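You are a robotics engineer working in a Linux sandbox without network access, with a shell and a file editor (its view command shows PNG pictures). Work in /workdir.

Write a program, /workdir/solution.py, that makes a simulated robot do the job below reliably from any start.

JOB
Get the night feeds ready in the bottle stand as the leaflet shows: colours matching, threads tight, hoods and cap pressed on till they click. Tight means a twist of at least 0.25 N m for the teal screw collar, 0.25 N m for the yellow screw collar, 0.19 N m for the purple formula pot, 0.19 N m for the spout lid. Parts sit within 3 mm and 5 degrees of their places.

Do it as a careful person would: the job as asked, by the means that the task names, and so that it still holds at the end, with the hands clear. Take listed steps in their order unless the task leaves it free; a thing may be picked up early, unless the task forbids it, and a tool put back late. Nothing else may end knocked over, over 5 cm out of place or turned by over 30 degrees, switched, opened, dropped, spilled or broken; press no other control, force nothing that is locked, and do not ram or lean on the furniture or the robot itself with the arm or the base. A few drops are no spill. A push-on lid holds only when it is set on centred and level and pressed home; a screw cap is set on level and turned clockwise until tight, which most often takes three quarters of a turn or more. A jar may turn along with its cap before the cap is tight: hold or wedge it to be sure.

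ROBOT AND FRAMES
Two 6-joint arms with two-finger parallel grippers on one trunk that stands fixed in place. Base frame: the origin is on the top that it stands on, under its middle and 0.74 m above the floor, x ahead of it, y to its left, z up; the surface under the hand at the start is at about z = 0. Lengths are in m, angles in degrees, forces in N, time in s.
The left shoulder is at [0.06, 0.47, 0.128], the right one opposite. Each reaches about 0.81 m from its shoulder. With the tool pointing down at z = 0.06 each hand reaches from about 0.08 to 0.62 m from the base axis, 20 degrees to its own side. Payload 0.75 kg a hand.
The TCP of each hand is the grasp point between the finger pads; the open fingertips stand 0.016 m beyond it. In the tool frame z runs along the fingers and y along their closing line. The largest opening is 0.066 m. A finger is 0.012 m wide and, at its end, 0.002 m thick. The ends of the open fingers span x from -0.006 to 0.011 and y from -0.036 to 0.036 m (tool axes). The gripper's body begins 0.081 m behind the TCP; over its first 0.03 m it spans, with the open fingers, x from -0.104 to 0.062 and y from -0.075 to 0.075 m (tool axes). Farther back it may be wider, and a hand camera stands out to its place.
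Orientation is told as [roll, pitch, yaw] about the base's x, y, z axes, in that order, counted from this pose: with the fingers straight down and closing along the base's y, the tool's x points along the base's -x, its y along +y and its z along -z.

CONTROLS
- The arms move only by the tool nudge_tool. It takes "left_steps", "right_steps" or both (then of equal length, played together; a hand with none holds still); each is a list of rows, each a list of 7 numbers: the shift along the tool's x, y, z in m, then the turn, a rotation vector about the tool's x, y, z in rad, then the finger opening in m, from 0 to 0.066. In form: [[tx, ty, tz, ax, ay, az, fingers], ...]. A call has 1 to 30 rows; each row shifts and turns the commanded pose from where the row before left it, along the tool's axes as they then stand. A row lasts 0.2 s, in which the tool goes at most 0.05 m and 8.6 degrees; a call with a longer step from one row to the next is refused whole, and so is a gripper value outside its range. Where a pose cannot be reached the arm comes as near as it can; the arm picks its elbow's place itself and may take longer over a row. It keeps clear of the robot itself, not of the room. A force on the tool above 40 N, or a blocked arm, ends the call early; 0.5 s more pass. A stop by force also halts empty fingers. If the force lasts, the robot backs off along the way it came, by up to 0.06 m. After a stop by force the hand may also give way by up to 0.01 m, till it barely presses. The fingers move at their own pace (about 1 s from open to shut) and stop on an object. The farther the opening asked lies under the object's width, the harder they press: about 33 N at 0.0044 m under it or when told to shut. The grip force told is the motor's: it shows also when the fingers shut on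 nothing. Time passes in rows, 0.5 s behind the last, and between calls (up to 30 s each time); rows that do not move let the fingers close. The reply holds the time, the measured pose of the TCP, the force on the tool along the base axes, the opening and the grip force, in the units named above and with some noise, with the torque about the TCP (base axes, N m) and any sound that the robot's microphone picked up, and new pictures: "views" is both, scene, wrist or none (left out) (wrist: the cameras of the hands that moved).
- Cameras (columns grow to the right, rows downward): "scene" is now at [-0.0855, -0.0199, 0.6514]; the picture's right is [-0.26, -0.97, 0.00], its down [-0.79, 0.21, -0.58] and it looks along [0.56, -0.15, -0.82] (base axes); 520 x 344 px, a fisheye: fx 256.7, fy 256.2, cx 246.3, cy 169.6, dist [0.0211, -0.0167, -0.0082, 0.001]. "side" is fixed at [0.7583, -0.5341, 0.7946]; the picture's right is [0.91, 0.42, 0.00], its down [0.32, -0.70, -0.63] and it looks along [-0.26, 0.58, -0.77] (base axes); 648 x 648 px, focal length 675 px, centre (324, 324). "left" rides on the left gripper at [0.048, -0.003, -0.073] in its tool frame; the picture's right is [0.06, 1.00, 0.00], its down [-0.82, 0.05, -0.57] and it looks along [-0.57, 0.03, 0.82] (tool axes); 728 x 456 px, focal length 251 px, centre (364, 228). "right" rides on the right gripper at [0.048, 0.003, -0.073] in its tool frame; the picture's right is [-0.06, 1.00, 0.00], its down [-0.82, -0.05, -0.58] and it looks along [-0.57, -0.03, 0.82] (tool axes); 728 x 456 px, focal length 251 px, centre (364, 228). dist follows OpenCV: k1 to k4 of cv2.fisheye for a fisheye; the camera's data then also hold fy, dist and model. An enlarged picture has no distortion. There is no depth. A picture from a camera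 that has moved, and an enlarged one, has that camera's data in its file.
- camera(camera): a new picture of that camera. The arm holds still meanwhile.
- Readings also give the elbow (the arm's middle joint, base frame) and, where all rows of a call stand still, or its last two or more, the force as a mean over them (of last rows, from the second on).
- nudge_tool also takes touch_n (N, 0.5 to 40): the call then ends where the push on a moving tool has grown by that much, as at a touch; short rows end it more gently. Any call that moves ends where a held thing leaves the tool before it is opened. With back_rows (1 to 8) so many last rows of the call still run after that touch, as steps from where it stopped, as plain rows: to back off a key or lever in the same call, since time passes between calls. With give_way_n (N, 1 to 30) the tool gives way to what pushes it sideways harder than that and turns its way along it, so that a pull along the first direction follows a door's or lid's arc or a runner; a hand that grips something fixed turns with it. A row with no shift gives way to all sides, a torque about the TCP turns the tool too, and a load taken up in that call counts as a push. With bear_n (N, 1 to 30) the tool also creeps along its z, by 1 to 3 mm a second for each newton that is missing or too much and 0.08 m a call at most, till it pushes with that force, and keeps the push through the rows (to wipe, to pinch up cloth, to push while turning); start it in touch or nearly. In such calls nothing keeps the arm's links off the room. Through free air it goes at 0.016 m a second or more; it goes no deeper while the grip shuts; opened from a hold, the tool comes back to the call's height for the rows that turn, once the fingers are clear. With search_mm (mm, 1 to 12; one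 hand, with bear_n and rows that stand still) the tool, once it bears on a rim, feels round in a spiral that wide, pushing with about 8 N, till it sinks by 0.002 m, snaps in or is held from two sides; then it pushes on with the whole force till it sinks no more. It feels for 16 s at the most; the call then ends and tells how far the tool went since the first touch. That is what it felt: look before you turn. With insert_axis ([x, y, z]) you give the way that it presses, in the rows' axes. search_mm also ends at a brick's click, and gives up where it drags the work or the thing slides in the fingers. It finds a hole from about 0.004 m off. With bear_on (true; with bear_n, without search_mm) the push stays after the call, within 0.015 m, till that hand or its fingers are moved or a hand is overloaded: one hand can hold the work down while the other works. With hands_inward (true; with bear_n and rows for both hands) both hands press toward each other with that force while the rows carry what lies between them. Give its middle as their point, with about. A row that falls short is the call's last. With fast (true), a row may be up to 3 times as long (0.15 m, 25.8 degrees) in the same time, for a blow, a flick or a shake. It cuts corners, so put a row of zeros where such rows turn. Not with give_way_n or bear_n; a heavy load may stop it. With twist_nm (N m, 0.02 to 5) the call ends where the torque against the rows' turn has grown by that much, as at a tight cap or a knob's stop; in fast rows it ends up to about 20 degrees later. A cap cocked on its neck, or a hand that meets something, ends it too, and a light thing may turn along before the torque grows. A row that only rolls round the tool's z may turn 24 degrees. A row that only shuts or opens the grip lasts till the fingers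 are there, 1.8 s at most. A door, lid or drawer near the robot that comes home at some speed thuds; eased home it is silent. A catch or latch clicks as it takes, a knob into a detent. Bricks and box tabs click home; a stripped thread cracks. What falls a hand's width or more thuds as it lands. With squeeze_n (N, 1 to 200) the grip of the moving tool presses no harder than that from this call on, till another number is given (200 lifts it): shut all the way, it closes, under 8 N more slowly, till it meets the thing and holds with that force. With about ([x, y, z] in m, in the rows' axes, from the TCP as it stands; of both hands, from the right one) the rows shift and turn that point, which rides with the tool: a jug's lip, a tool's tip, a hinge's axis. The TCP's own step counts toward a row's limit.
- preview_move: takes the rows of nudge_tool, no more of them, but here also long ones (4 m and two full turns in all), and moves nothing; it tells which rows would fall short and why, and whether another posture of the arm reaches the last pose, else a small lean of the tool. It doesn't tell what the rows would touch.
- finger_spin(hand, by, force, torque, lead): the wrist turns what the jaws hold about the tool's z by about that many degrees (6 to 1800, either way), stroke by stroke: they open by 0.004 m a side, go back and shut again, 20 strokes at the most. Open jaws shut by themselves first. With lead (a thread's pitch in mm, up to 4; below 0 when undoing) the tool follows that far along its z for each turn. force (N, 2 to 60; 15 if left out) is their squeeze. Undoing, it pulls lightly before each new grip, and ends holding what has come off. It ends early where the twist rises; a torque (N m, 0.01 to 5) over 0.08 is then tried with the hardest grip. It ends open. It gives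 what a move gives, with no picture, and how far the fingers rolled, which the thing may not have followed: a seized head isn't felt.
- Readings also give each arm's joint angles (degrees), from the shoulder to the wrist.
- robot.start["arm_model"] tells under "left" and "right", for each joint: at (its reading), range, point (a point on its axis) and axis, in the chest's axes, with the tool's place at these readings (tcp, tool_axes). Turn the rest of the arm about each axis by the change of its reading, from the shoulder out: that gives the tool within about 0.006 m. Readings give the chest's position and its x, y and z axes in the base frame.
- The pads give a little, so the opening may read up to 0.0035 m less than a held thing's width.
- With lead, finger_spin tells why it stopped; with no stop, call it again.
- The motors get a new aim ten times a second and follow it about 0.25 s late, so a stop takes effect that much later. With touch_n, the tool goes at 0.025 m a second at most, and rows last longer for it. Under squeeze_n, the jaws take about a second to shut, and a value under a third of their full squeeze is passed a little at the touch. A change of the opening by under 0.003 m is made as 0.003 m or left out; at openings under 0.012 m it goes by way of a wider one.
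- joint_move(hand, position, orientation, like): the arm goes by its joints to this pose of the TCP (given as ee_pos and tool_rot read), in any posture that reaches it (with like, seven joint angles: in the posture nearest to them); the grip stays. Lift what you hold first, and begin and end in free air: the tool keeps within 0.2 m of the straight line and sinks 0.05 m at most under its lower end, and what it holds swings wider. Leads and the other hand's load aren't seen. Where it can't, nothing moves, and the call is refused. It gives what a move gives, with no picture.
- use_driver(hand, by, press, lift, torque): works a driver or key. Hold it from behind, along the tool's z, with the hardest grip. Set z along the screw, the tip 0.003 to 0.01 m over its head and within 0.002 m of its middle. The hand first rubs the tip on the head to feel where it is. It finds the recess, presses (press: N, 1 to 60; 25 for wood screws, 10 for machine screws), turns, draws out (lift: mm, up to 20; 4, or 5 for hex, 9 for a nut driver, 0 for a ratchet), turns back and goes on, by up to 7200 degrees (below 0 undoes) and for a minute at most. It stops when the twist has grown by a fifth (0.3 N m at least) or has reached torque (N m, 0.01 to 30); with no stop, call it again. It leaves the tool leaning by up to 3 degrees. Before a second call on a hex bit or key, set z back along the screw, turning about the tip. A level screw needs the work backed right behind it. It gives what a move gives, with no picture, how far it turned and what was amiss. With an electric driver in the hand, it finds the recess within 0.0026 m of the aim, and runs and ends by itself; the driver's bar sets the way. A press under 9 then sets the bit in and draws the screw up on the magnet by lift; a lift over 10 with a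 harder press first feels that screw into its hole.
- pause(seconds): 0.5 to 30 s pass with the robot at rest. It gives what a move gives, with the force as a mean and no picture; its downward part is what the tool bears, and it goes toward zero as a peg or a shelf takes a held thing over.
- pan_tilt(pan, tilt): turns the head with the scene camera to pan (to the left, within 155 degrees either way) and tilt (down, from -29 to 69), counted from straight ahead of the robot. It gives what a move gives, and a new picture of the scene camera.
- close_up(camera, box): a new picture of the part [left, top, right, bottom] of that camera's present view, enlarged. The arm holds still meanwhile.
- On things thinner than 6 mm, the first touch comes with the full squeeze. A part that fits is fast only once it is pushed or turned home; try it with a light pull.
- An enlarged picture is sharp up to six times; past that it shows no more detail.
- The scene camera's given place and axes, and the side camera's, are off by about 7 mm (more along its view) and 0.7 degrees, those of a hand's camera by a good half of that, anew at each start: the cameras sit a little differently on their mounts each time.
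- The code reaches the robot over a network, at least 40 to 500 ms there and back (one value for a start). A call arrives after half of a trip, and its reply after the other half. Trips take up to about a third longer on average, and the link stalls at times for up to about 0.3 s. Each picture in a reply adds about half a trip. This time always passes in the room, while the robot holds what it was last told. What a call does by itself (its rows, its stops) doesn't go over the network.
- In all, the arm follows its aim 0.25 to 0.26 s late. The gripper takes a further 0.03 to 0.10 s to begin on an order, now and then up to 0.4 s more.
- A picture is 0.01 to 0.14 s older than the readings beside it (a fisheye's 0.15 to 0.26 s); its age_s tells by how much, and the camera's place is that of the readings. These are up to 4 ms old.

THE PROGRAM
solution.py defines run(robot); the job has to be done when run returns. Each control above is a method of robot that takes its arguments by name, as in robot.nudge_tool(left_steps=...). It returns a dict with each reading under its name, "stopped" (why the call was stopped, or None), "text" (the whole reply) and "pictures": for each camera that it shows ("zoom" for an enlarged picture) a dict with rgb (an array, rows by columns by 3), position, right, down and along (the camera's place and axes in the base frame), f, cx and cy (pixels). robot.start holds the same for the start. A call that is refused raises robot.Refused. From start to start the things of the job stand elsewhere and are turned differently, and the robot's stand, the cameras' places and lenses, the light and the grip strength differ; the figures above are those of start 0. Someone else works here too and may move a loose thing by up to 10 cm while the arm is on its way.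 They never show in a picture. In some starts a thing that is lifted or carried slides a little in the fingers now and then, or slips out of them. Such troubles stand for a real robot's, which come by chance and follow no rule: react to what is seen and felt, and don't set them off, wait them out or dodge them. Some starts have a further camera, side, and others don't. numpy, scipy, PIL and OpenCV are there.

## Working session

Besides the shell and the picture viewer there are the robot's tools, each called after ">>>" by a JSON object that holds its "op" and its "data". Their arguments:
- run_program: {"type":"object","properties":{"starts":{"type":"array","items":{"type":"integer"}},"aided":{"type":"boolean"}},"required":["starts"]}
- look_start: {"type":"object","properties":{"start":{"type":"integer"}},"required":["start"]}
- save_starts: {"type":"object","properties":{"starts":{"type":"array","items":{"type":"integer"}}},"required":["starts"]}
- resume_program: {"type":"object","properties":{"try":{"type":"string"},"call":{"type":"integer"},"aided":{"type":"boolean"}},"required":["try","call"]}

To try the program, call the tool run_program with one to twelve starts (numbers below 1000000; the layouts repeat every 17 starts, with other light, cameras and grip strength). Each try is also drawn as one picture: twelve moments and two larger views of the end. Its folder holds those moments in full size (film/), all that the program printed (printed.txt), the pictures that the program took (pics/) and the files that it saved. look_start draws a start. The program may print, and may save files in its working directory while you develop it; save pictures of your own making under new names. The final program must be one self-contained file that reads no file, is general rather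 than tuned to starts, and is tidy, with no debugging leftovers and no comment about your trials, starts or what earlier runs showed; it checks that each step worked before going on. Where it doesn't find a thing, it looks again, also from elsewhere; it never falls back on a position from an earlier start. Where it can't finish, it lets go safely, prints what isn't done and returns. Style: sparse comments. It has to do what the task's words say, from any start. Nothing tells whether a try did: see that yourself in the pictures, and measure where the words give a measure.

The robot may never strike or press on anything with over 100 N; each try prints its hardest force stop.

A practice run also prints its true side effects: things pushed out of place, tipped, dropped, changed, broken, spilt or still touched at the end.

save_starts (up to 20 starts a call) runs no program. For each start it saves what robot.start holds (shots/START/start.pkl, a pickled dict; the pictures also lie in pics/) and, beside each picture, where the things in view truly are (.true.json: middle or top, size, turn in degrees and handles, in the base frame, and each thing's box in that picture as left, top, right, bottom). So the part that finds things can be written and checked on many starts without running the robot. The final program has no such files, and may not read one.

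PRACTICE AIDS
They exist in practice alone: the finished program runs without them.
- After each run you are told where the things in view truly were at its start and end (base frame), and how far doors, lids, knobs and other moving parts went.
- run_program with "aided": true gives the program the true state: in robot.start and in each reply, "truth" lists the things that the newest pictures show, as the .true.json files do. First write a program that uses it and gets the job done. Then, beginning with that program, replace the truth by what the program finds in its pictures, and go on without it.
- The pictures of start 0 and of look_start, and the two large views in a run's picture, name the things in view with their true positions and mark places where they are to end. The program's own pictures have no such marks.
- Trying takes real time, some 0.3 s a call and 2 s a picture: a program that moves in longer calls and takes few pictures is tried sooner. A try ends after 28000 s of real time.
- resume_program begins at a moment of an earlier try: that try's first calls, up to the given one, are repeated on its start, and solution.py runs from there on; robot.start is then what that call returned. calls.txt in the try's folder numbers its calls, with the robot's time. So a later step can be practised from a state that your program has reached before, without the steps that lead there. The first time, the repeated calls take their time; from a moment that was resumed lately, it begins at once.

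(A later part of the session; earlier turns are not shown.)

```bash
cd /workdir && cat src/b_shapes.py src/d_world.py
```

```text
# ---------------------------------------------------------------- the parts

class Shape:
    """A solid of revolution. Its rows (radius mm, height mm, flags) run outward along the foot,
    up the outside and in over the top. 'e' marks a visible crease; 'x' gives the following
    strip another colour than the part's."""

    def __init__(self, rows):
        self.points = MM * np.array([row[:2] for row in rows], float)
        flags = [row[2] if len(row) > 2 else "" for row in rows]
        self.crease = np.array(["e" in f for f in flags])
        self.own = np.array(["x" not in f for f in flags[:-1]])
        step = np.diff(self.points, axis=0)
        self.length = norm(step)
        self.normal = np.c_[step[:, 1], -step[:, 0]] / self.length[:, None]
        self.radius, self.height = self.points.max(0)
        self.middle = UP * self.height / 2
        self.bound = math.hypot(self.radius, self.height / 2)
        outer = self.normal[:, 0] > 1e-3
        low, high = self.points[:-1][outer], self.points[1:][outer]
        self.drums = np.c_[np.maximum(low[:, 0], high[:, 0]), low[:, 1], high[:, 1]]
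        levels = np.r_[0.0, np.linspace(0, self.height, 2 + int(self.height / 0.02)),
                       self.drums[self.drums[:, 0].argmax(), 1]]
        radii = [self.radius_at(z) for z in levels]
        radii[0] /= 2
        a = np.arange(10) * math.pi / 5
        self.skin = np.vstack([np.c_[r * np.cos(a), r * np.sin(a), z + 0 * a]
                               for r, z in zip(radii, levels)])

    def radius_at(self, z):
        r, low, high = self.drums.T
        return r[(low - MM <= z) & (z <= high + MM)].max(initial=0)

    def distance(self, points):
        """Signed distance of points (own frame) from the filled solid."""
        r, z = norm(points[:, :2])[:, None], points[:, 2:]
        radius, low, high = self.drums.T
        dr, dz = r - radius, np.maximum(low - z, z - high)
        outside = np.hypot(np.maximum(dr, 0), np.maximum(dz, 0))
        return (outside + np.minimum(np.maximum(dr, dz), 0)).min(1)

    def cast(self, eye, rays):
        """Depth and strip of the nearest hit of each ray (own frame)."""
        p, (nr, nz) = self.points[:-1], self.normal.T
        k = nr * p[:, 0] + nz * (p[:, 1] - eye[2])
        dx, dy, dz = rays[:, 0:1], rays[:, 1:2], rays[:, 2:3]
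        a = nr ** 2 * (dx * dx + dy * dy) - (nz * dz) ** 2
        b = nr ** 2 * (dx * eye[0] + dy * eye[1]) + k * nz * dz
        c = nr ** 2 * (eye[:2] @ eye[:2]) - k ** 2
        with np.errstate(all="ignore"):
            root = np.where(np.abs(nr) < 1e-6, 0.0, np.sqrt(b * b - a * c))
            t = np.stack([(-b - root) / a, (-b + root) / a])
            x, y, z = eye[0] + t * dx, eye[1] + t * dy, eye[2] + t * dz - p[:, 1]
            r = np.hypot(x, y)
            run, off = z * nr - (r - p[:, 0]) * nz, z * nz + (r - p[:, 0]) * nr
            hit = ((t > 0) & (run >= 0) & (run <= self.length) & (np.abs(off) < 1e-6)
                   & (nr * (x * dx + y * dy) + nz * dz * r < 0))
        t = np.where(hit, t, np.inf).min(0)
        return t.min(1), t.argmin(1)

    def edges(self, eye, step):
        """Points and tangents of the outline and the creases as seen from the eye (own frame)."""
        p, n = self.points, self.normal
        rho, phi = max(norm(eye[:2]), 1e-6), math.atan2(eye[1], eye[0])
        facing = n[:, 1] * (eye[2] - p[:-1, 1]) - n[:, 0] * p[:-1, 0]
        points, tangents = [], []
        for i, (r, z) in enumerate(p):
            before, after = max(i - 1, 0), min(i, len(n) - 1)
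            if r < 1e-4 or not (self.own[before] or self.own[after]):
                continue
            count = max(12, int(2 * math.pi * r / step))
            a = (np.arange(count) + 0.5) * 2 * math.pi / count
            f0, f1 = [n[k, 0] * rho * np.cos(a) + facing[k] for k in (before, after)]
            convex = n[before, 0] * n[after, 1] - n[before, 1] * n[after, 0] > -1e-9
            keep = (f0 * f1 < 0) & convex
            if self.crease[i] or self.own[before] != self.own[after]:
                keep |= (f0 > 0) & (f1 > 0)
            a = a[keep] + phi
            points.append(np.c_[r * np.cos(a), r * np.sin(a), z + 0 * a])
            tangents.append(np.c_[-np.sin(a), np.cos(a), 0 * a])
        for i in np.nonzero((n[:, 0] > 1e-3) & self.own)[0]:
            cosine, count = -facing[i] / (n[i, 0] * rho), int(self.length[i] / step + 0.6)
            if abs(cosine) >= 1 or count == 0:
                continue
            r, z = (p[i] + (np.arange(count)[:, None] + 0.5) / count * (p[i + 1] - p[i])).T
            for a in (phi + math.acos(cosine), phi - math.acos(cosine)):
                c, s = math.cos(a), math.sin(a)
                points.append(np.c_[r * c, r * s, z])
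                tangents.append(np.tile([-n[i, 1] * c, -n[i, 1] * s, n[i, 0]], (count, 1)))
        return np.vstack(points), np.vstack(tangents)


SHAPES = {kind: Shape(rows) for kind, rows in {
    "ring": [(28, 0), (31.9, 0), (31.9, 19.6), (28.9, 19.6), (27.7, 18.4, "e"), (27.7, 0.1, "x"),
             (0, 0.1)],
    "peg": [(0, 0), (8, 0), (8, 35, "e"), (4.5, 35, "x"), (4.5, 1, "x"), (0, 1)],
    "bottle": [(0, 0, "x"), (24, 0, "x"), (27, 3, "x"), (27, 23.1), (27, 31.2, "x"), (27, 64.3),
               (27, 73.3, "x"), (27, 76, "x"), (25, 81, "x"), (20, 86, "x"), (20, 100, "x"),
               (18, 100, "x"), (18, 86, "x"), (0, 3)],
    "vent": [(0, 0), (2, 0), (3.8, 4), (3.8, 62), (14, 62), (16.5, 66), (16.5, 68.5), (21, 68.5),
             (21, 71), (11.5, 71), (11.5, 79.4), (9.9, 81), (0, 81)],
    "teat": [(12, 0), (21, 0), (21, 2.6), (15.4, 2.6), (15.4, 12.3), (13.6, 18.2), (7.4, 23.7),
             (5.1, 28.2), (5.1, 30.5), (5.8, 35.3), (3.5, 40), (0, 40)],
    "collar": [(22, 0), (27.7, 0), (27.7, 11.4), (24.4, 11.4), (24.4, 19, "e"), (16.1, 19, "e"),
               (16.1, 17)],
    "hood": [(25, 0), (28, 0), (28, 32.4), (25.4, 45.1), (18.1, 52.3), (13, 53.5), (0, 54)],
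    "base pot": [(0, 0), (27, 0), (27, 42, "e"), (24.7, 42, "e"), (24.7, 20, "x"), (0, 27)],
    "top pot": [(0, 0), (23, 0), (23, 8), (27, 8), (27, 50, "e"), (24.5, 50, "e"), (24.5, 29, "x"),
                (0, 35)],
    "lid": [(0, 0, "x"), (23, 0, "x"), (23, 8, "x"), (27, 8.1), (27, 18.2, "e"), (18.7, 24.6),
            (10.4, 31), (10.4, 38, "e"), (7.5, 38, "e"), (7.5, 28)],
    "cap": [(11, 0), (14, 0), (14, 14.4), (12.6, 16), (0, 16)],
}.items()}

# What each kind sits on, and the height of its foot over that one's (mm): where it may first
# touch, where it comes to rest, and where it is when screwed or pressed home.
SEATS = {kind: (below, touch * MM, rest * MM, home * MM) for kind, below, touch, rest, home in [
    ("bottle", "ring", 19.6, 0, 0), ("vent", "bottle", 38, 31.5, 31.5), ("teat", "vent", 81, 71, 71),
    ("collar", "bottle", 105, 94, 88), ("hood", "collar", 19, 12.3, 11.2),
    ("base pot", "ring", 19.6, 0, 0), ("top pot", "base pot", 42, 38, 34),
    ("lid", "top pot", 50, 46, 42), ("cap", "lid", 38, 27, 26)]}
PITCH = 3 * MM

# Windows of hue (middle, half width), saturation and brightness, with the trays at grey 110.
COLOURS = {
    "teal": (181, 20, 0.33, 2, 22, 999), "yellow": (43.5, 9, 0.55, 2, 40, 999),
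    "pink": (351, 18, 0.30, 0.85, 30, 999), "purple": (274, 32, 0.25, 2, 20, 999),
    "orange": (24, 8, 0.66, 2, 50, 999), "blue": (214, 16, 0.40, 2, 25, 999),
    "cream": (46, 7, 0.16, 0.47, 70, 999), "white": (0, 999, -1, 0.17, 135, 999),
    "grey": (0, 999, -1, 0.19, -99, 150), "shaded cream": (42, 14, 0.10, 0.62, 40, 999),
    "shaded white": (0, 999, -1, 0.30, 40, 999), "wood": (33, 12, 0.22, 0.7, 30, 999),
    "shaded teal": (184, 30, 0.14, 2, 2, 999), "shaded purple": (270, 45, 0.13, 2, 2, 999),
    "shaded yellow": (45, 12, 0.42, 2, 12, 999), "shaded pink": (348, 24, 0.18, 0.9, 10, 999),
    "shaded blue": (214, 22, 0.25, 2, 5, 999), "shaded orange": (22, 11, 0.5, 2, 15, 999),
}


# ---------------------------------------------------------------- where things are

TRAY_FLOOR, STAND_FLOOR = 0.004, 0.0124
UNMATCHED = ("vent", "teat", "top pot", "lid", "cap")
WORK_AREA = np.array([[0.27, -0.56], [0.72, 0.60]])
TABLE_GRID = np.mgrid[0.3:0.5:0.005, -0.36:0.36:0.005, 0:1][..., 0].transpose(1, 2, 0)


def uncertainty(pivot, across, along, tilt):
    """Covariance of a pose in its own frame, tilting about the pivot."""
    lever = np.eye(6)
    lever[:3, 3:] = np.cross(np.eye(3), pivot)
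    return lever @ np.diag(np.array([across, across, along, tilt, tilt, 0.0]) ** 2) @ lever.T


def lying_tilt(shape):
    """The tilt at which a shape lies on its side, and how high its origin then is."""
    tilts = DEG * np.arange(60, 121)[:, None]
    r, z = shape.points.T
    sink = (r * np.sin(tilts) - z * np.cos(tilts)).max(1)
    low = np.argmin(sink + 0.5 * shape.height * np.cos(tilts[:, 0]))
    return tilts[low, 0], sink[low]


class Thing:
    """T is the pose of its foot in the frame of its holder: an arm, a thing below it, or the base."""

    def __init__(self, world, kind, colour):
        self.kind, self.colour, self.shape = kind, colour, SHAPES[kind]
        self.name = f"{colour} {kind}"
        self.below, self.touch, self.rest, self.home = SEATS.get(kind, (None, 0, 0, 0))
        self.at = world.allot(np.zeros(6))
        self.T = self.holder = self.seat = None
        self.seen = self.missed = self.fast = False
        world.things.append(self)

    def place(self, x):
        T = self.T @ motion(x[..., self.at])
        return self.holder.place(x) @ T if self.holder else T

    def states(self):
        return np.r_[self.at, self.holder.states()] if self.holder else self.at

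    def root(self):
        return self.holder.root() if isinstance(self.holder, Thing) else self

    def gripped(self):
        return self.root().holder is not None

    def fits(self, seat):
        return seat.kind == self.below and (seat.colour == self.colour or self.kind in UNMATCHED)

    def pivot(self):
        """Where it tilts: between the fingers, or else about its middle."""
        in_hand = self.holder and self.root() is self
        return UP * apply(inv(self.T), FINGER_OUTLINE[1:2])[0] if in_hand else self.shape.middle

    def rests(self, fallen):
        """Poses that the thing may have on the table, at x = y = 0."""
        if self.kind == "ring":
            return [pose(p=UP * STAND_FLOOR)]
        poses = [pose(p=UP * TRAY_FLOOR)]
        if fallen or self.kind == "vent":
            tilt, height = lying_tilt(self.shape)
            poses += [pose(rot_about(2, a) @ rot_about(1, tilt), UP * (height + TRAY_FLOOR))
                      for a in np.arange(24) * math.pi / 12]
        if fallen:
            poses.append(pose(rot_about(1, math.pi), UP * (self.shape.height + TRAY_FLOOR)))
        return poses


class World:
    """A Kalman filter over the poses of the things and the errors of the arms and cameras."""

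    def __init__(self):
        self.x, self.P, self.things = np.zeros(0), np.zeros((0, 0)), []
        self.wood = np.full(TABLE_GRID.shape[:2], 0.8)

    def allot(self, sigmas, mean=0.0):
        at = len(self.x) + np.arange(len(sigmas))
        self.x, self.P = np.pad(self.x, (0, len(at))), np.pad(self.P, (0, len(at)))
        self.x[at], self.P[at, at] = mean, np.square(sigmas)
        return at

    def put(self, thing, T, spread, holder=None):
        thing.T, thing.holder, thing.missed = T, holder, False
        self.P[thing.at], self.P[:, thing.at] = 0, 0
        self.P[np.ix_(thing.at, thing.at)] = spread

    def loosen(self, thing, across, along, tilt):
        self.P[np.ix_(thing.at, thing.at)] += uncertainty(thing.pivot(), across, along, tilt)

    def fade(self, at, sigmas, kept):
        self.x[at] *= kept
        self.P[at] *= kept
        self.P[:, at] *= kept
        self.P[at, at] += (1 - kept ** 2) * np.square(sigmas)

    def where(self, thing):
        return thing.place(self.x)

    def known(self):
        return [thing for thing in self.things if thing.T is not None]

    def tower(self, thing):
        """The thing and all that sits on it, with their poses in its frame."""
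        return [(thing, np.eye(4))] + [(top, part.T @ T) for part in self.known() if part.holder is thing
                                       for top, T in self.tower(part)]

    def column(self, T):
        return [thing for thing in self.known() if norm((self.where(thing) - T)[:2, 3]) < 0.02]

    def sits(self, thing, seat):
        T = inv(self.where(seat)) @ self.where(thing)
        return (norm(T[:2, 3]) < 4 * MM and tilt_of(T) < 6 * DEG
                and thing.home - 3.5 * MM < T[2, 3] < thing.rest + 3.5 * MM)

    def attach(self, thing, seat):
        """From now on the thing goes where its seat goes; a jar in its ring stays free."""
        thing.seat = seat
        if seat.kind != "ring":
            x, y, z = (inv(self.where(seat)) @ self.where(thing))[:3, 3]
            T = pose(p=(x / 3, y / 3, np.clip(z, thing.home - MM, thing.rest + MM)))
            self.put(thing, T, uncertainty(np.zeros(3), 0.5 * MM, 0.5 * MM, 0.3 * DEG), seat)

    def detach(self, thing, doubt):
        spread = uncertainty(thing.shape.middle, doubt, doubt, 1.3 * DEG * doubt / MM)
        self.put(thing, self.where(thing), spread)
        thing.seat = None

    def relative(self, picture, thing):
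        """The thing's pose in the camera frame and its derivative by the state."""
        at = np.union1d(np.r_[picture.camera.at, picture.camera.swell], thing.states())
        x = np.tile(self.x, (len(at) + 1, 1))
        x[1 + np.arange(len(at)), at] += 1e-6
        A = inv(picture.view(x)) @ thing.place(x)
        middle = A[:, :3, :3] @ thing.shape.middle + A[:, :3, 3]
        pixels = picture.f * thing.shape.radius / norm(middle[0])
        A = moved(A, -middle * x[:, picture.camera.swell] / pixels)
        G = np.zeros((6, len(self.x)))
        G[:, at] = offset(inv(A[0]) @ A[1:]).T / 1e-6
        return A[0], G

    def bodies(self, picture, but=()):
        view = inv(picture.view(self.x))
        bodies = [(thing, view @ self.where(thing)) for thing in self.known() if thing not in but]
        return [(thing, A) for thing, A in bodies if in_view(picture, thing.shape, A)]

    @staticmethod
    def fit_error(picture, thing, A):
        """What a fit to edges gets wrong however many edges it has. A gripped teat is squashed."""
        shape, squashed = thing.shape, thing.kind == "teat" and thing.gripped() and thing.root() is thing
        sight = shape.middle - inv(A)[:3, 3]
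        across = (0.8 if squashed else 0.2) * MM + 0.25 * norm(sight) / picture.f
        spread = uncertainty(shape.middle, across, across, 0.4 * DEG + across / shape.bound)
        spread[:3, :3] += np.outer(sight, sight) * (0.003 + 0.7 * across / shape.radius) ** 2
        return spread

    def correct(self, picture, sightings, x0, P0):
        for _ in range(3):
            info, pull = np.zeros_like(P0), np.zeros_like(x0)
            for thing, sighting in sightings:
                A, G = self.relative(picture, thing)
                soften = np.linalg.inv(np.eye(6) + sighting.H @ self.fit_error(picture, thing, A))
                error = G @ (self.x - x0) - offset(inv(sighting.A) @ A)
                info += G.T @ soften @ sighting.H @ G
                pull += G.T @ soften @ (sighting.g + sighting.H @ error)
            P = np.linalg.solve(np.eye(len(x0)) + P0 @ info, P0)
            self.x, self.P = x0 + P @ pull, (P + P.T) / 2

    def observe(self, picture):
        """Fits the things in view, the plainest first, and corrects the state by them."""
        def plainness(body):
            thing, A = body
            faint = thing.colour in ("grey", "cream", "white") or thing.gripped()
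            return faint, norm(A[:3, 3]) / thing.shape.radius / picture.inside(picture.project(A[:3, 3])).clip(0.3)

        for thing in self.things:
            thing.seen = False
        x0, P0, sightings = self.x.copy(), self.P.copy(), []
        for thing, A in sorted(self.bodies(picture), key=plainness):
            if thing.shape.radius * picture.f / norm(A[:3, 3]) < 9:
                continue
            A, G = self.relative(picture, thing)
            spread = G @ self.P @ G.T + self.fit_error(picture, thing, A)
            others = self.bodies(picture, but=[thing])
            for slack, needed in ((0.7, 0.45), (4.0, 0.58)):
                rocks = thing.kind not in ("ring", "peg")
                loose = uncertainty(thing.pivot(), slack * MM, rocks * slack * MM / 2, rocks * 1.5 * slack * DEG)
                sighting = Sighting(picture, thing, A, spread + loose, others)
                if sighting.edges < 15 or sighting.support > needed:
                    break
            thing.sighting = sighting
            if sighting.edges < 15 or sighting.support <= needed:
                thing.missed |= sighting.edges > 40 and sighting.support < 0.3
                continue
            shift = offset(inv(A) @ sighting.A)
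            if shift @ np.linalg.solve(np.eye(6) + sighting.H @ spread, sighting.H @ shift) > 25:
                root = thing.root()
                if any(other.root() is root for other, _ in sightings):
                    continue
                P0[np.ix_(root.at, root.at)] += 2 * loose
            thing.seen, thing.missed = True, False
            sightings.append((thing, sighting))
            self.correct(picture, sightings, x0, P0)
        for thing in self.known():
            thing.T = thing.T @ motion(self.x[thing.at])
            self.x[thing.at] = 0

    def on_table(self, picture, thing, rest, pixel, level=0.5):
        """The resting pose, slid so that the axis at this share of the height shows at the pixel."""
        C = picture.view(self.x)
        ray = C[:3, :3] @ picture.rays(pixel)
        point = rest[:3, 2] * level * thing.shape.height + rest[:3, 3]
        return moved(rest, C[:3, 3] + ray * (point[2] - C[2, 3]) / min(ray[2], -1e-3) - point)

    def blobs(self, picture, thing, like, least, most):
        """Pixels of the patches of a mask that lie in the work area and have a fitting area."""
        _, _, sizes, centres = cv2.connectedComponentsWithStats((like > 0.5).astype(np.uint8))
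        eye = picture.view(self.x)[:3, 3]
        for size, centre in zip(sizes[1:, cv2.CC_STAT_AREA], centres[1:]):
            spot = self.on_table(picture, thing, pose(), centre)[:3, 3]
            area = size * (norm(spot - eye) / picture.f / MM) ** 2
            if least < area < most and np.all((spot[:2] > WORK_AREA[0]) & (spot[:2] < WORK_AREA[1])):
                yield centre

    def floor_under(self, picture, T, radius):
        """The height of the top around a thing, or None where tray and table both show."""
        a = np.arange(32) * math.pi / 16
        around = np.c_[T[:2, 3] + (radius + 8 * MM) * np.c_[np.cos(a), np.sin(a)], 0 * a]
        uv = picture.project(apply(inv(picture.view(self.x)), around))
        grey, wood = [picture.sample(picture.likeness(c), uv).sum() for c in ("grey", "wood")]
        return TRAY_FLOOR if grey > 2.5 * wood + 4 else 0.0 if wood > 4 * grey + 4 else None

    def map_table(self, picture):
        """Notes where a picture shows the bare wooden table, and where it does not."""
        points = apply(inv(picture.view(self.x)), TABLE_GRID.reshape(-1, 3))
        uv = picture.project(points)
        shown = picture.inside(uv) & (nearest_hits(picture.rays(uv), self.bodies(picture))[1] < 0)
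        self.wood.flat[shown] = picture.sample(picture.likeness("wood"), uv[shown, None])[:, 0]

    def bare(self, points):
        cells = np.rint((points - TABLE_GRID[0, 0])[..., :2] / 0.005).astype(int)
        return self.wood[cells[..., 0], cells[..., 1]]

    def unexplained(self, picture, like, others):
        uv = np.argwhere(like > 0.1)[:, ::-1]
        _, who, _ = nearest_hits(picture.rays(uv.astype(float)), others)
        taken = picture.covered.copy()
        taken[uv[who >= 0, 1], uv[who >= 0, 0]] = 1
        return like * (1 - cv2.dilate(taken, np.ones((3, 3))))

    def on_top(self, picture, thing, like, others, fallen):
        """Poses on the table or a tray that fit the picture's patches of the thing's colour."""
        view, shape = inv(picture.view(self.x)), thing.shape
        for centre in self.blobs(picture, thing, like, 80, 12000):
            tried = []
            for rest in thing.rests(fallen):
                A = view @ self.on_table(picture, thing, rest, centre)
                if in_view(picture, shape, A):
                    score, shift = match_colour(picture, thing, A, like, others, 0.7 * shape.bound)
                    tried.append((score, rest, centre + shift))
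            for score, rest, pixel in sorted(tried, key=lambda t: -t[0])[:3]:
                T = self.on_table(picture, thing, rest, pixel)
                if tilt_of(T) > 20 * DEG:
                    yield score, T, uncertainty(shape.middle, 3 * MM, 3 * MM, 7 * DEG)
                    continue
                floor = STAND_FLOOR if thing.kind == "ring" else self.floor_under(picture, T, shape.radius)
                T = self.on_table(picture, thing, pose(p=UP * (2 * MM if floor is None else floor)), pixel)
                slack = 2 if floor is None or thing.kind == "vent" else 0.3
                yield score, T, uncertainty(shape.middle, 5 * MM, slack * MM, slack * DEG)

    def near_seats(self, picture, thing, like, others, fallen):
        """Poses of a thing that has gone astray: as before, or level or askew on a seat."""
        view, shape, poses = inv(picture.view(self.x)), thing.shape, [self.where(thing)]
        for seat in filter(thing.fits, self.known()):
            T = along(self.where(seat), thing.rest)
            poses += [T] + [along(T, 0.25 * shape.radius) @ pose(rot(15 * DEG * rot_about(2, a)[0]))
                            for a in range(6 * fallen)]
        for T in poses:
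            if in_view(picture, shape, view @ T):
                score, _ = match_colour(picture, thing, view @ T, like, others, 5 * MM)
                yield 1.1 * score, T, uncertainty(shape.middle, 3 * MM, 2 * MM, (5 if fallen else 2) * DEG)

    def candidates(self, picture, thing, fallen):
        """Score, pose and covariance for each place where a picture may show the thing."""
        C, others = picture.view(self.x), self.bodies(picture, but=[part for part, _ in self.tower(thing)])
        like = self.unexplained(picture, picture.likeness(thing.colour), others)
        for source in (self.on_top,) if thing.T is None else (self.on_top, self.near_seats):
            for score, T, spread in source(picture, thing, like, others, fallen):
                if score > 0.3:
                    sighting = Sighting(picture, thing, inv(C) @ T, spread, others)
                    whole = picture.inside(picture.project(apply(sighting.A, thing.shape.skin))).mean()
                    yield math.sqrt(score * sighting.support) * whole, C @ sighting.A, spread

    def astray(self):
        return [thing for thing in self.things if thing.kind != "peg" and not thing.fast
                and (thing.T is None or thing.missed)]

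    def search(self, pictures, fallen, needed):
        """Places the things gone astray that the pictures show, the surest first."""
        wanted, found = self.astray(), {}
        while wanted:
            for thing in wanted:
                if thing not in found:
                    found[thing] = max([c for p in pictures for c in self.candidates(p, thing, fallen)],
                                       key=lambda c: c[0], default=(0, pose(), None))
            thing = max(wanted, key=lambda t: found[t][0])
            score, T, spread = found[thing]
            if score < needed:
                break
            thing.score = score
            change = inv(T) @ self.where(thing) if thing.T is not None else None
            if change is not None and norm(change[:3, 3]) < 4 * MM and tilt_of(change) < 5 * DEG:
                self.loosen(thing, MM, MM, DEG)
                thing.missed = False
            else:
                self.put(thing, T, spread + uncertainty(thing.shape.middle, 0.01, 0, 0))
                thing.seat = None
            wanted.remove(thing)
            found = {other: best for other, best in found.items() if other.colour != thing.colour
                     and other.T is None and norm(best[1][:3, 3] - T[:3, 3]) > 0.12}

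    def find(self, pictures):
        """Brings the whole state up to date with the pictures, and notes what sits on what."""
        for picture in pictures:
            self.observe(picture)
        for fallen, needed in ((False, 0.7), (True, 0.7), (False, 0.5), (True, 0.55)):
            before = self.astray()
            self.search(pictures, fallen, needed)
            for picture in pictures if self.astray() != before else []:
                self.observe(picture)
        self.search_pegs(pictures)
        for picture in pictures:
            self.observe(picture)
        for thing in self.known():
            if thing.holder is None and not thing.missed:
                thing.seat = None
                for seat in filter(thing.fits, self.known()):
                    if self.sits(thing, seat):
                        self.attach(thing, seat)

    def search_pegs(self, pictures):
        """Pegs show by their dark bores, or by a vent that stands in them."""
        for peg in [thing for thing in self.things if thing.kind == "peg" and thing.T is None]:
            spread, rest = uncertainty(peg.shape.middle, 2 * MM, 0.3 * MM, 0.3 * DEG), pose(p=UP * TRAY_FLOOR)
            found = [(1.0, moved(rest, self.where(vent)[:3, 3] * [1, 1, 0])) for vent in self.known()
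                     if vent.kind == "vent" and vent.seat is None and tilt_of(self.where(vent)) < 15 * DEG]
            for picture in pictures:
                C, others, value = picture.view(self.x), self.bodies(picture), picture.hsv[..., 2]
                size = int(13 * MM * picture.f / norm(C[:3, 3] - [0.58, -0.2, 0.04])) | 1
                dip = cv2.morphologyEx(value, cv2.MORPH_BLACKHAT, np.ones((size, size)))
                bores = self.unexplained(picture, 1.0 * (dip > 40) * (value < 55), others)
                for centre in self.blobs(picture, peg, bores, 12, 110):
                    A = inv(C) @ self.on_table(picture, peg, rest, centre, 1.0)
                    sighting = Sighting(picture, peg, A, spread, others)
                    found.append((sighting.support, C @ sighting.A))
            taken = [self.where(other)[:3, 3] for other in self.known() if other.kind == "peg"]
            found = [(s, T) for s, T in found if s > 0.55 and all(norm(T[:3, 3] - p) > 0.03 for p in taken)]
            if found:
                peg.score, T = max(found, key=lambda c: c[0])
                self.put(peg, T, spread + uncertainty(peg.shape.middle, 0.01, 0, 0))
```

>>> {"op": "run_program", "data": {"starts": [0,15], "aided": true}}

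```text
start 0: the program ran to its end; ended at 2098 s after 1143 calls; force stops 0; side effects: none; picture: runs/025_start0/film.png
truly, at the start (base frame, m): bottle stand middle [0.509, 0.038, 0.018], turned 88.0 degrees; teal feeding bottle middle [0.453, -0.326, 0.054], turned 90.0 degrees; vent tube middle [0.609, -0.247, 0.045], turned 0.0 degrees; silicone teat middle [0.531, -0.247, 0.024], turned 0.0 degrees; yellow feeding bottle middle [0.369, -0.22, 0.05], turned -65.0 degrees; vent tube middle [0.627, -0.145, 0.021], turned 16.0 degrees; silicone teat middle [0.458, -0.191, 0.024], turned -10.0 degrees; pink formula pot middle [0.57, -0.327, 0.025], turned 90.0 degrees; teal screw collar middle [0.606, 0.25, 0.014], turned 0.0 degrees; teal bottle hood middle [0.45, 0.25, 0.031], turned 0.0 degrees; yellow screw collar middle [0.606, 0.33, 0.014], turned 0.0 degrees; yellow bottle hood middle [0.45, 0.33, 0.031], turned 0.0 degrees; purple formula pot middle [0.458, 0.41, 0.029], turned 90.0 degrees; spout lid middle [0.567, 0.41, 0.023], turned 90.0 degrees; spout cap middle [0.528, 0.29, 0.012], turned 0.0 degrees; night feed leaflet middle [0.177, 0.04, 0.133], turned 87.0 degrees
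truly, at the end (base frame, m): bottle stand middle [0.509, 0.038, 0.018], turned 88.0 degrees; teal feeding bottle middle [0.506, -0.048, 0.062], turned 119.0 degrees; vent tube middle [0.506, -0.048, 0.084], turned 28.0 degrees; silicone teat middle [0.506, -0.048, 0.134], turned 62.0 degrees; yellow feeding bottle middle [0.513, 0.122, 0.062], turned -28.0 degrees; vent tube middle [0.513, 0.122, 0.084], turned -178.0 degrees; silicone teat middle [0.513, 0.122, 0.134], turned 15.0 degrees; pink formula pot middle [0.386, 0.012, 0.021], turned -133.0 degrees; teal screw collar middle [0.506, -0.048, 0.109], turned -56.0 degrees; teal bottle hood middle [0.506, -0.048, 0.138], turned -119.0 degrees; yellow screw collar middle [0.513, 0.122, 0.109], turned -43.0 degrees; yellow bottle hood middle [0.513, 0.122, 0.138], turned -59.0 degrees; purple formula pot middle [0.386, 0.012, 0.059], turned 77.0 degrees; spout lid middle [0.387, 0.015, 0.098], turned -75.0 degrees; spout cap middle [0.528, 0.29, 0.012], turned 0.0 degrees; green toddler t-shirt middle [0.501, -0.52, 0.022], its own corners (two of the hem, then the upper outer ends) [[0.455, -0.464, 0.016], [0.487, -0.467, 0.001], [0.472, -0.523, 0.001], [0.604, -0.466, 0.001]], the middle of its top edge [0.516, -0.554, 0.004], 23% lying open
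The fingers did not close on the white lid; looking again.
The fingers did not close on the white lid; looking again.
The fingers did not close on the white lid; looking again.
The fingers did not close on the white lid; looking again.
While starting afresh, the pink base pot does not go down.
The fingers did not close on the white lid; looking again.
Not done: lid for the pink base pot, ring for the pink base pot, cap for the pink base pot.

start 15: the program ran to its end; ended at 1134 s after 587 calls; force stops 0; side effects: none; picture: runs/025_start15/film.png
truly, at the start (base frame, m): bottle stand middle [0.529, 0.058, 0.018], turned 90.0 degrees; teal feeding bottle middle [0.432, -0.312, 0.054], turned 82.0 degrees; vent tube middle [0.598, -0.254, 0.045], turned -8.0 degrees; silicone teat middle [0.52, -0.243, 0.024], turned -8.0 degrees; yellow feeding bottle middle [0.443, -0.232, 0.054], turned 122.0 degrees; vent tube middle [0.609, -0.174, 0.045], turned -8.0 degrees; silicone teat middle [0.469, -0.144, 0.024], turned -69.0 degrees; pink formula pot middle [0.548, -0.328, 0.025], turned 82.0 degrees; teal screw collar middle [0.604, 0.264, 0.014], turned 3.0 degrees; teal bottle hood middle [0.448, 0.256, 0.031], turned 3.0 degrees; yellow screw collar middle [0.6, 0.344, 0.014], turned 3.0 degrees; yellow bottle hood middle [0.444, 0.336, 0.031], turned 3.0 degrees; purple formula pot middle [0.448, 0.416, 0.029], turned 93.0 degrees; spout lid middle [0.557, 0.422, 0.023], turned 93.0 degrees; spout cap middle [0.524, 0.3, 0.012], turned 3.0 degrees; night feed leaflet middle [0.182, -0.045, 0.133], turned 96.0 degrees
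truly, at the end (base frame, m): bottle stand middle [0.528, 0.058, 0.018], turned 90.0 degrees; teal feeding bottle middle [0.529, -0.028, 0.062], turned 157.0 degrees; vent tube middle [0.598, -0.254, 0.045], turned -8.0 degrees; silicone teat middle [0.52, -0.243, 0.024], turned -8.0 degrees; yellow feeding bottle middle [0.528, 0.143, 0.062], turned 164.0 degrees; vent tube middle [0.608, -0.174, 0.045], turned -8.0 degrees; silicone teat middle [0.469, -0.144, 0.024], turned -69.0 degrees; pink formula pot middle [0.529, 0.058, 0.033], turned 174.0 degrees; teal screw collar middle [0.604, 0.264, 0.014], turned 3.0 degrees; teal bottle hood middle [0.448, 0.256, 0.031], turned 3.0 degrees; yellow screw collar middle [0.6, 0.344, 0.014], turned 3.0 degrees; yellow bottle hood middle [0.444, 0.336, 0.031], turned 3.0 degrees; purple formula pot middle [0.529, 0.058, 0.071], turned 66.0 degrees; spout lid middle [0.529, 0.058, 0.107], turned 35.0 degrees; spout cap middle [0.529, 0.058, 0.124], turned 98.0 degrees; green toddler t-shirt middle [0.501, -0.52, 0.022], its own corners (two of the hem, then the upper outer ends) [[0.455, -0.464, 0.016], [0.487, -0.467, 0.001], [0.472, -0.523, 0.001], [0.604, -0.466, 0.001]], the middle of its top edge [0.516, -0.554, 0.004], 23% lying open
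The left arm stopped in row 6 (left hand): the held thing left the tool; looking again.
The yellow bottle is not where it was; looking again.
The yellow bottle is not where it was; looking again.
The yellow bottle is not where it was; looking again.
The yellow bottle is not where it was; looking again.
The yellow bottle is not where it was; looking again.
The yellow bottle is not where it was; looking again.
The yellow bottle is not where it was; looking again.
The yellow bottle is not where it was; looking again.
The fingers did not close on the yellow bottle; looking again.
The pink base pot does not go down; looking again.
Not done: vent for the teal bottle, vent for the yellow bottle, teat for the teal bottle, teat for the yellow bottle, collar for the yellow bottle, ring for the yellow bottle, collar for the teal bottle, hood for the teal bottle, hood for the yellow bottle.
```

```bash
cd /workdir && ls runs | tail -3 && wc -l runs/025_start*/notes.txt && grep -n "SETBACK\|RECOVERED\|SCREW\|PRESS\|SITS\|TEXT" runs/025_start0/notes.txt | cut -c1-220
```

```text
024_start0
025_start0
025_start15
  1043 runs/025_start0/notes.txt
   533 runs/025_start15/notes.txt
  1576 total
23:  42   83.1 SITS teal bottle [-0.8 -0.8 0.1] 0.5
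67:  87  160.1 SITS yellow bottle [-0.6 0.0 0.5] 0.4
116: 133  266.2 SITS blue vent [-0.1 0.7 31.9] 0.5
141: 158  311.9 SITS blue vent [-0.7 -0.6 32.1] 0.3
167: 179  351.6 SITS cream teat [0.1 0.2 67.7] 2.1
188: 199  383.9 SITS cream teat [-0.5 -0.2 71.3] 1.7
208: 219  422.8 SITS yellow collar [-0.3 0.1 94.4] 0.9
209: 219  422.8 SCREW yellow collar 32.0 [('left', 60, 217), ('right', 35, 82)] 90
328: 357  677.6 SITS yellow bottle [0.3 -0.2 -0.0] 0.3
369: 400  756.8 SITS teal collar [0.4 -0.3 94.1] 0.7
370: 400  756.8 SCREW teal collar 33.0 [('right', 80, 75), ('left', 35, 315)] 120
508: 553 1030.3 SITS teal bottle [-0.8 -0.2 -0.4] 0.3
534: 580 1082.6 SITS teal hood [-0.1 -0.3 12.6] 1.2
535: 580 1082.6 PRESS teal hood
546: 593 1110.2    TEXT None ['heard: snap']
574: 621 1156.7 SITS yellow hood [0.1 -0.5 12.2] 1.1
575: 621 1156.7 PRESS yellow hood
583: 630 1169.9    TEXT None ['heard: snap']
631: 681 1257.1 SITS purple top pot [-1.1 -1.3 37.6] 0.5
632: 681 1257.1 SCREW purple top pot 27.0 [('right', 60, 345), ('left', 35, 210)] 90
766: 833 1541.6 SITS white lid [1.3 -2.3 48.3] 3.0
767: 833 1541.6 SCREW white lid 31.0 [('right', 60, 345), ('left', 40, 217)] 90
786: 854 1584.4 SETBACK ('pink', 'lid') the fingers did not close on the white lid
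810: 884 1634.3 RECOVERED astray [] seats [('teal bottle', 'teal ring'), ('yellow bottle', 'yellow ring'), ('white lid', 'purple top pot')]
836: 908 1673.2 SCREW white lid 29.0 [('right', 60, 315), ('left', 40, 188)] 82
858: 932 1720.2 SETBACK ('pink', 'lid') the fingers did not close on the white lid
865: 944 1742.7 RECOVERED astray [] seats [('teal bottle', 'teal ring'), ('yellow bottle', 'yellow ring'), ('white lid', 'purple top pot')]
868: 944 1742.7 SCREW white lid 31.0 [('right', 60, 322), ('left', 45, 195)] 90
909: 992 1832.1 SETBACK ('pink', 'lid') the fingers did not close on the white lid
916:1004 1856.1 RECOVERED astray [] seats [('teal bottle', 'teal ring'), ('yellow bottle', 'yellow ring'), ('white lid', 'purple top pot')]
919:1004 1856.1 SCREW white lid 30.0 [('left', 60, 135), ('right', 40, 337)] 68
941:1027 1900.5 SETBACK ('pink', 'lid') the fingers did not close on the white lid
990:1086 1995.4 RECOVERED astray [] seats [('teal bottle', 'teal ring'), ('yellow bottle', 'yellow ring'), ('white lid', 'purple top pot')]
1015:1109 2032.6 SCREW white lid 32.0 [('right', 60, 315), ('left', 40, 188)] 97
1032:1128 2071.8 SETBACK ('pink', 'lid') the fingers did not close on the white lid
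1039:1140 2095.0 RECOVERED astray [] seats [('teal bottle', 'teal ring'), ('yellow bottle', 'yellow ring'), ('white lid', 'purple top pot')]
1042:1143 2095.0 RECOVERED astray [] seats [('teal bottle', 'teal ring'), ('yellow bottle', 'yellow ring'), ('white lid', 'purple top pot')]
```

```bash
cd /workdir && grep -n "SETBACK\|RECOVERED\|SCREW\|PRESS\|SITS\|TEXT\|PLAN" runs/025_start15/notes.txt | cut -c1-220; cat dev/rec.py
```

```text
2:  20   43.8 PLAN teal bottle right 35 w40   23.0
23:  42   79.9 SITS teal bottle [-0.2 -0.9 0.7] 0.3
25:  42   79.9 PLAN yellow bottle right 30 w40  stop 20.0
44:  62  113.2 PLAN yellow bottle left 35 w40   25.0
62:  82  152.1 SITS yellow bottle [-0.8 0.4 -0.3] 0.5
64:  82  152.1 PLAN yellow bottle left 35 w40   25.0
71:  90  170.2    TEXT stopped in row 6 (left hand): the held thing left the tool; the commanded pose is now the measured one ['stopped in row 6 (left hand): the held thing left the tool; the commanded pose is now the me
72:  90  170.2 SETBACK ('teal', 'vent') the left arm stopped in row 6 (left hand): the held thing left the tool
75:  97  180.5 RECOVERED astray [] seats [('teal bottle', 'teal ring')]
78:  97  180.5 PLAN yellow bottle left 30 w54   23.0
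80:  99  193.1 SETBACK ('teal', 'vent') the yellow bottle is not where it was
82: 104  201.2 RECOVERED astray [] seats [('teal bottle', 'teal ring')]
85: 104  201.2 PLAN yellow bottle left 30 w40   24.0
87: 106  213.7 SETBACK ('teal', 'vent') the yellow bottle is not where it was
89: 110  219.6 RECOVERED astray [] seats [('teal bottle', 'teal ring')]
92: 110  219.6 PLAN yellow bottle left 45 w40   24.0
94: 112  231.8 SETBACK ('teal', 'vent') the yellow bottle is not where it was
96: 116  237.3 RECOVERED astray [] seats [('teal bottle', 'teal ring')]
99: 116  237.3 PLAN yellow bottle left 30 w40   25.0
101: 118  249.9 SETBACK ('teal', 'vent') the yellow bottle is not where it was
103: 122  255.8 RECOVERED astray [] seats [('teal bottle', 'teal ring')]
106: 122  255.8 PLAN yellow bottle left 35 w40   23.0
108: 124  268.3 SETBACK ('yellow', 'vent') the yellow bottle is not where it was
110: 128  273.9 RECOVERED astray [] seats [('teal bottle', 'teal ring')]
113: 128  273.9 PLAN yellow bottle left 30 w40   24.0
115: 130  286.6 SETBACK ('yellow', 'vent') the yellow bottle is not where it was
117: 134  292.4 RECOVERED astray [] seats [('teal bottle', 'teal ring')]
120: 134  292.4 PLAN yellow bottle left 35 w40   23.0
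122: 136  305.0 SETBACK ('yellow', 'vent') the yellow bottle is not where it was
124: 140  310.4 RECOVERED astray [] seats [('teal bottle', 'teal ring')]
127: 140  310.4 PLAN yellow bottle left 35 w40   29.0
129: 142  323.2 SETBACK ('yellow', 'vent') the yellow bottle is not where it was
131: 146  328.7 RECOVERED astray [] seats [('teal bottle', 'teal ring')]
134: 146  328.7 PLAN yellow bottle left 60 w40 flip  24.0
142: 155  353.6 SETBACK ('yellow', 'vent') the fingers did not close on the yellow bottle
145: 162  366.1 RECOVERED astray [] seats [('teal bottle', 'teal ring')]
148: 162  366.1 PLAN pink base pot right 35 w54   21.0
169: 185  406.9 PLAN purple top pot left 25 w54   22.0
190: 208  448.6 SITS purple top pot [-1.8 -1.7 38.1] 0.8
191: 208  448.6 SCREW purple top pot 27.0 [('right', 60, 15), ('left', 35, 240)] 90
285: 318  662.8 PLAN white lid left 25 w21   24.0
308: 343  710.9 SITS white lid [0.8 -0.3 48.0] 1.9
309: 343  710.9 SCREW white lid 32.0 [('right', 60, 15), ('left', 35, 240)] 90
404: 454  925.4 PLAN pink base pot left 35 w21   24.0
445: 497  993.4 SETBACK ('pink', 'ring') the pink base pot does not go down
464: 520 1027.2 RECOVERED astray [] seats [('teal bottle', 'teal ring')]
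467: 520 1027.2 PLAN pink base pot left 25 w21   23.0
487: 541 1063.1 SITS pink base pot [-0.1 0.3 -0.8] 1.2
489: 541 1063.1 PLAN orange cap left 35 w28   20.0
518: 571 1109.6 SITS orange cap [-0.2 -0.9 29.1] 0.6
519: 571 1109.6 PRESS orange cap
527: 580 1123.4    TEXT None ['heard: snap']
532: 587 1133.2 RECOVERED astray [] seats [('teal bottle', 'teal ring'), ('pink base pot', 'pink ring')]
import pickle, time, cv2, io, base64, zlib, traceback
np.set_printoptions(precision=1, suppress=True, linewidth=200, formatter={'float':lambda v:f'{v:.1f}'})
STATE=None
class Rec:
    def __init__(s, robot):
        s.r=robot; s.start=robot.start; s.Refused=robot.Refused; s.log=[]; s.n=0; s.states={}; s.truth=[]; s.t=0; s.est={}
        s.log.append((0,'start',{},s.strip(robot.start),0))
    def strip(s,r):
        d=dict(r); d['pictures']={c:{k:(v if k!='rgb' else cv2.imencode('.png',v)[1]) for k,v in p.items()} for c,p in r.get('pictures',{}).items()}
        return d
    def __getattr__(s,name):
        f=getattr(s.r,name)
        def g(**kw):
            t=time.time(); s.n+=1
            try: r=f(**kw)
            except s.r.Refused as e:
                s.n-=1; s.log.append((s.n,name,kw,{'refused':str(e)},time.time()-t)); raise
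            s.log.append((s.n,name,kw,s.strip(r),time.time()-t)); s.t=r.get('time_s',s.t)
            if r.get('pictures'): s.truth=r.get('truth') or []
            extra=[l for l in r['text'].split('\n') if not l.startswith(('time_s','left_','right_','left joints','right joints','chest','head pan','taken','stops so far'))]
            if name!='close_up' and (extra or r['stopped']): note('   TEXT',r['stopped'],extra)
            return r
        return g
    def save(s):
        pickle.dump(s.log,open('log.pkl','wb')); pickle.dump(s.states,open('states.pkl','wb')); pickle.dump(s.est,open('est.pkl','wb'))
        open('notes.txt','w').write('\n'.join(NOTES)+'\n')
NOTES=[]; REC=None
def note(*a): NOTES.append(f'{REC.n:4d} {REC.t:6.1f} '+' '.join(str(x) for x in a))
class Pk(pickle.Pickler):
    def persistent_id(s,o):
        if o is REC: return ('rec',)
        if isinstance(o,type) and o.__name__ in globals() and o is globals()[o.__name__] and not o.__module__.startswith(('numpy','scipy')): return ('g',o.__name__)
        if isinstance(o,Shape): return ('shape',[k for k,v in SHAPES.items() if v is o][0])
        if isinstance(o,np.ndarray) and o.size>100000: return ('none',)
class Un(pickle.Unpickler):
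    def persistent_load(s,p): return {'rec':lambda:REC,'g':lambda:globals()[p[1]],'shape':lambda:SHAPES[p[1]],'none':lambda:None}[p[0]]()
def dumps(o): b=io.BytesIO(); Pk(b).dump(o); return zlib.compress(b.getvalue())
def loads(b): return Un(io.BytesIO(zlib.decompress(b))).load()
def snap(label,o): REC.states[label]=(REC.n,dumps(o)); note('SNAP',label)
Arm.adrift=False
def restore():
    n,b=pickle.loads(base64.b64decode(STATE)); REC.n=n; o=loads(b); HH[:]=[x for x in (list(o) if isinstance(o,tuple) else [o,getattr(o,'H',None),getattr(o,'hands',None)]) if isinstance(x,Hands)][:1]; return o
TRUE={'teal bottle':'teal feeding bottle','yellow bottle':'yellow feeding bottle','blue vent':'vent tube','cream teat':'silicone teat','pink base pot':'pink formula pot','purple top pot':'purple formula pot','teal collar':'teal screw collar','yellow collar':'yellow screw collar','teal hood':'teal bottle hood','yellow hood':'yellow bottle hood','white lid':'spout lid','orange cap':'spout cap'}
def true_of(world,t):
    T=world.where(t); m=T[:3,:3]@t.shape.middle+T[:3,3]
    c=[x for x in REC.truth if x['name']==TRUE.get(t.name)]
    return (m,min(c,key=lambda x:norm(np.array(x['centre'])-m))) if c else (m,None)
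def report(world,things):
    out=[]
    for t in things:
        if t is None or t.T is None: continue
        m,x=true_of(world,t); s=getattr(t,'sighting',None)
        out.append(f"{t.name.split()[-1]}{'' if t.seen else ' UNSEEN'} s{s.support if s else 0:.2f}/{s.edges if s else 0} t{tilt_of(world.where(t))/DEG:.1f}"+(f" true{[round(v*1000) for v in x['centre']]} err{(m-x['centre'])/MM} T{x['tilt']} y{x['yaw']:.0f}" if x else f" {m/MM}"))
    return ' | '.join(out)
FOCUS=[]; HH=[]
def instrument():
    init=Hands.__init__
    def init2(s,*a): init(s,*a); HH[:]=[s]
    Hands.__init__=init2
    look,glide,grip,plan=Arm.look,Arm.glide,Arm.grip,Hands.plan
    def look2(s,*a,**k):
        s.H=HH[0] if HH else None; before=dumps(s); r=look(s,*a,**k); REC.est[REC.n]=before
        note('  look',report(s.world,FOCUS),'MISSED' if any(t.missed for t in s.world.things) else '',*[t.name for t in s.world.things if t.missed]); return r
    def glide2(s,T,*a,**k):
        d=norm((T-s.tool())[:3,3]); r=glide(s,T,*a,**k); note('  glide',round(d/MM,1),'left',(T-s.tool())[:3,3]/MM,'f',np.array(r.get(s.hand+'_mean force',r[s.hand+'_ft_force']))); return r
    def grip2(s,o,**k):
        r=grip(s,o,**k); note('  grip',o,k,s.gap,r[s.hand+'_gripper_force']); return r
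    def plan2(s,thing,goal,*a,**k):
        r=plan(s,thing,goal,*a,**k); FOCUS[:]=[thing]+([goal] if isinstance(goal,Thing) else [])
        note('PLAN',thing.name,r[1].hand,round(r[2].angle/DEG),f'w{r[2].width/MM:.0f}','flip' if r[2].T[2,0]>1e-6 else '','stop' if r[5] is not goal else '',np.round(r[0])); return r
    screw,follow,seat=Hands.screw,Arm.follow,Hands.seat
    def screw2(s,cap,jar,*a,**k):
        FOCUS[:]=[cap,jar]; r=s.planner.pairing(jar,s.world.where(jar),cap,s.world.where(cap))
        note('SCREW',cap.name,np.round(r[0]),[(x[0].hand,round(x[1].angle/DEG),round(x[2]/DEG)) for x in r[1:3] if x],round(r[3]/DEG)); return screw(s,cap,jar,*a,**k)
    def follow2(s,*a,**k):
        T=s.tool(); r=follow(s,*a,**k)
        if 'twist_nm' in k or k.get('wrench') is not None:
            note('  stroke',round(offset(s.tool()@inv(T))[5]/DEG),'off',(s.tool()-T)[:3,3]/MM,'f',np.array(r.get(s.hand+'_mean force',r[s.hand+'_ft_force'])),r['left_wrist_torque'][2],r['right_wrist_torque'][2],s.gap)
        return r
    def seat2(s,thing,*a,**k):
        s.__dict__.pop('sitting',0)
        try: return seat(s,thing,*a,**k)
        finally:
            if hasattr(s,'sitting'): note('SITS',thing.name,s.sitting[:3,3]/MM,round(tilt_of(s.sitting)/DEG,1))
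    Hands.screw,Arm.follow,Hands.seat=screw2,follow2,seat2
    trim=Arm.trim_to; press=Hands.press
    def press2(s,cap): FOCUS[:]=[cap,cap.root()]; note('PRESS',cap.name); return press(s,cap)
    Hands.press=press2
    def trim2(s,T,point,slack):
        a=s.miss(T,point,slack)*slack; c=apply(inv(s.tool()),point[None]); r=trim(s,T,point,slack); b=s.miss(T,apply(s.tool(),c)[0],slack)*slack
        note('  trim',a[:3]/MM,a[3:]/DEG,'->',b[:3]/MM,b[3:]/DEG,s.side); return r
    Arm.trim_to=trim2
    Arm.look,Arm.glide,Arm.grip,Hands.plan=look2,glide2,grip2,plan2
def run(robot):
    global REC
    REC=Rec(robot); instrument()
    try: main(REC)
    except Exception: note(traceback.format_exc()); print(traceback.format_exc()[-600:])
    finally: REC.save()
```

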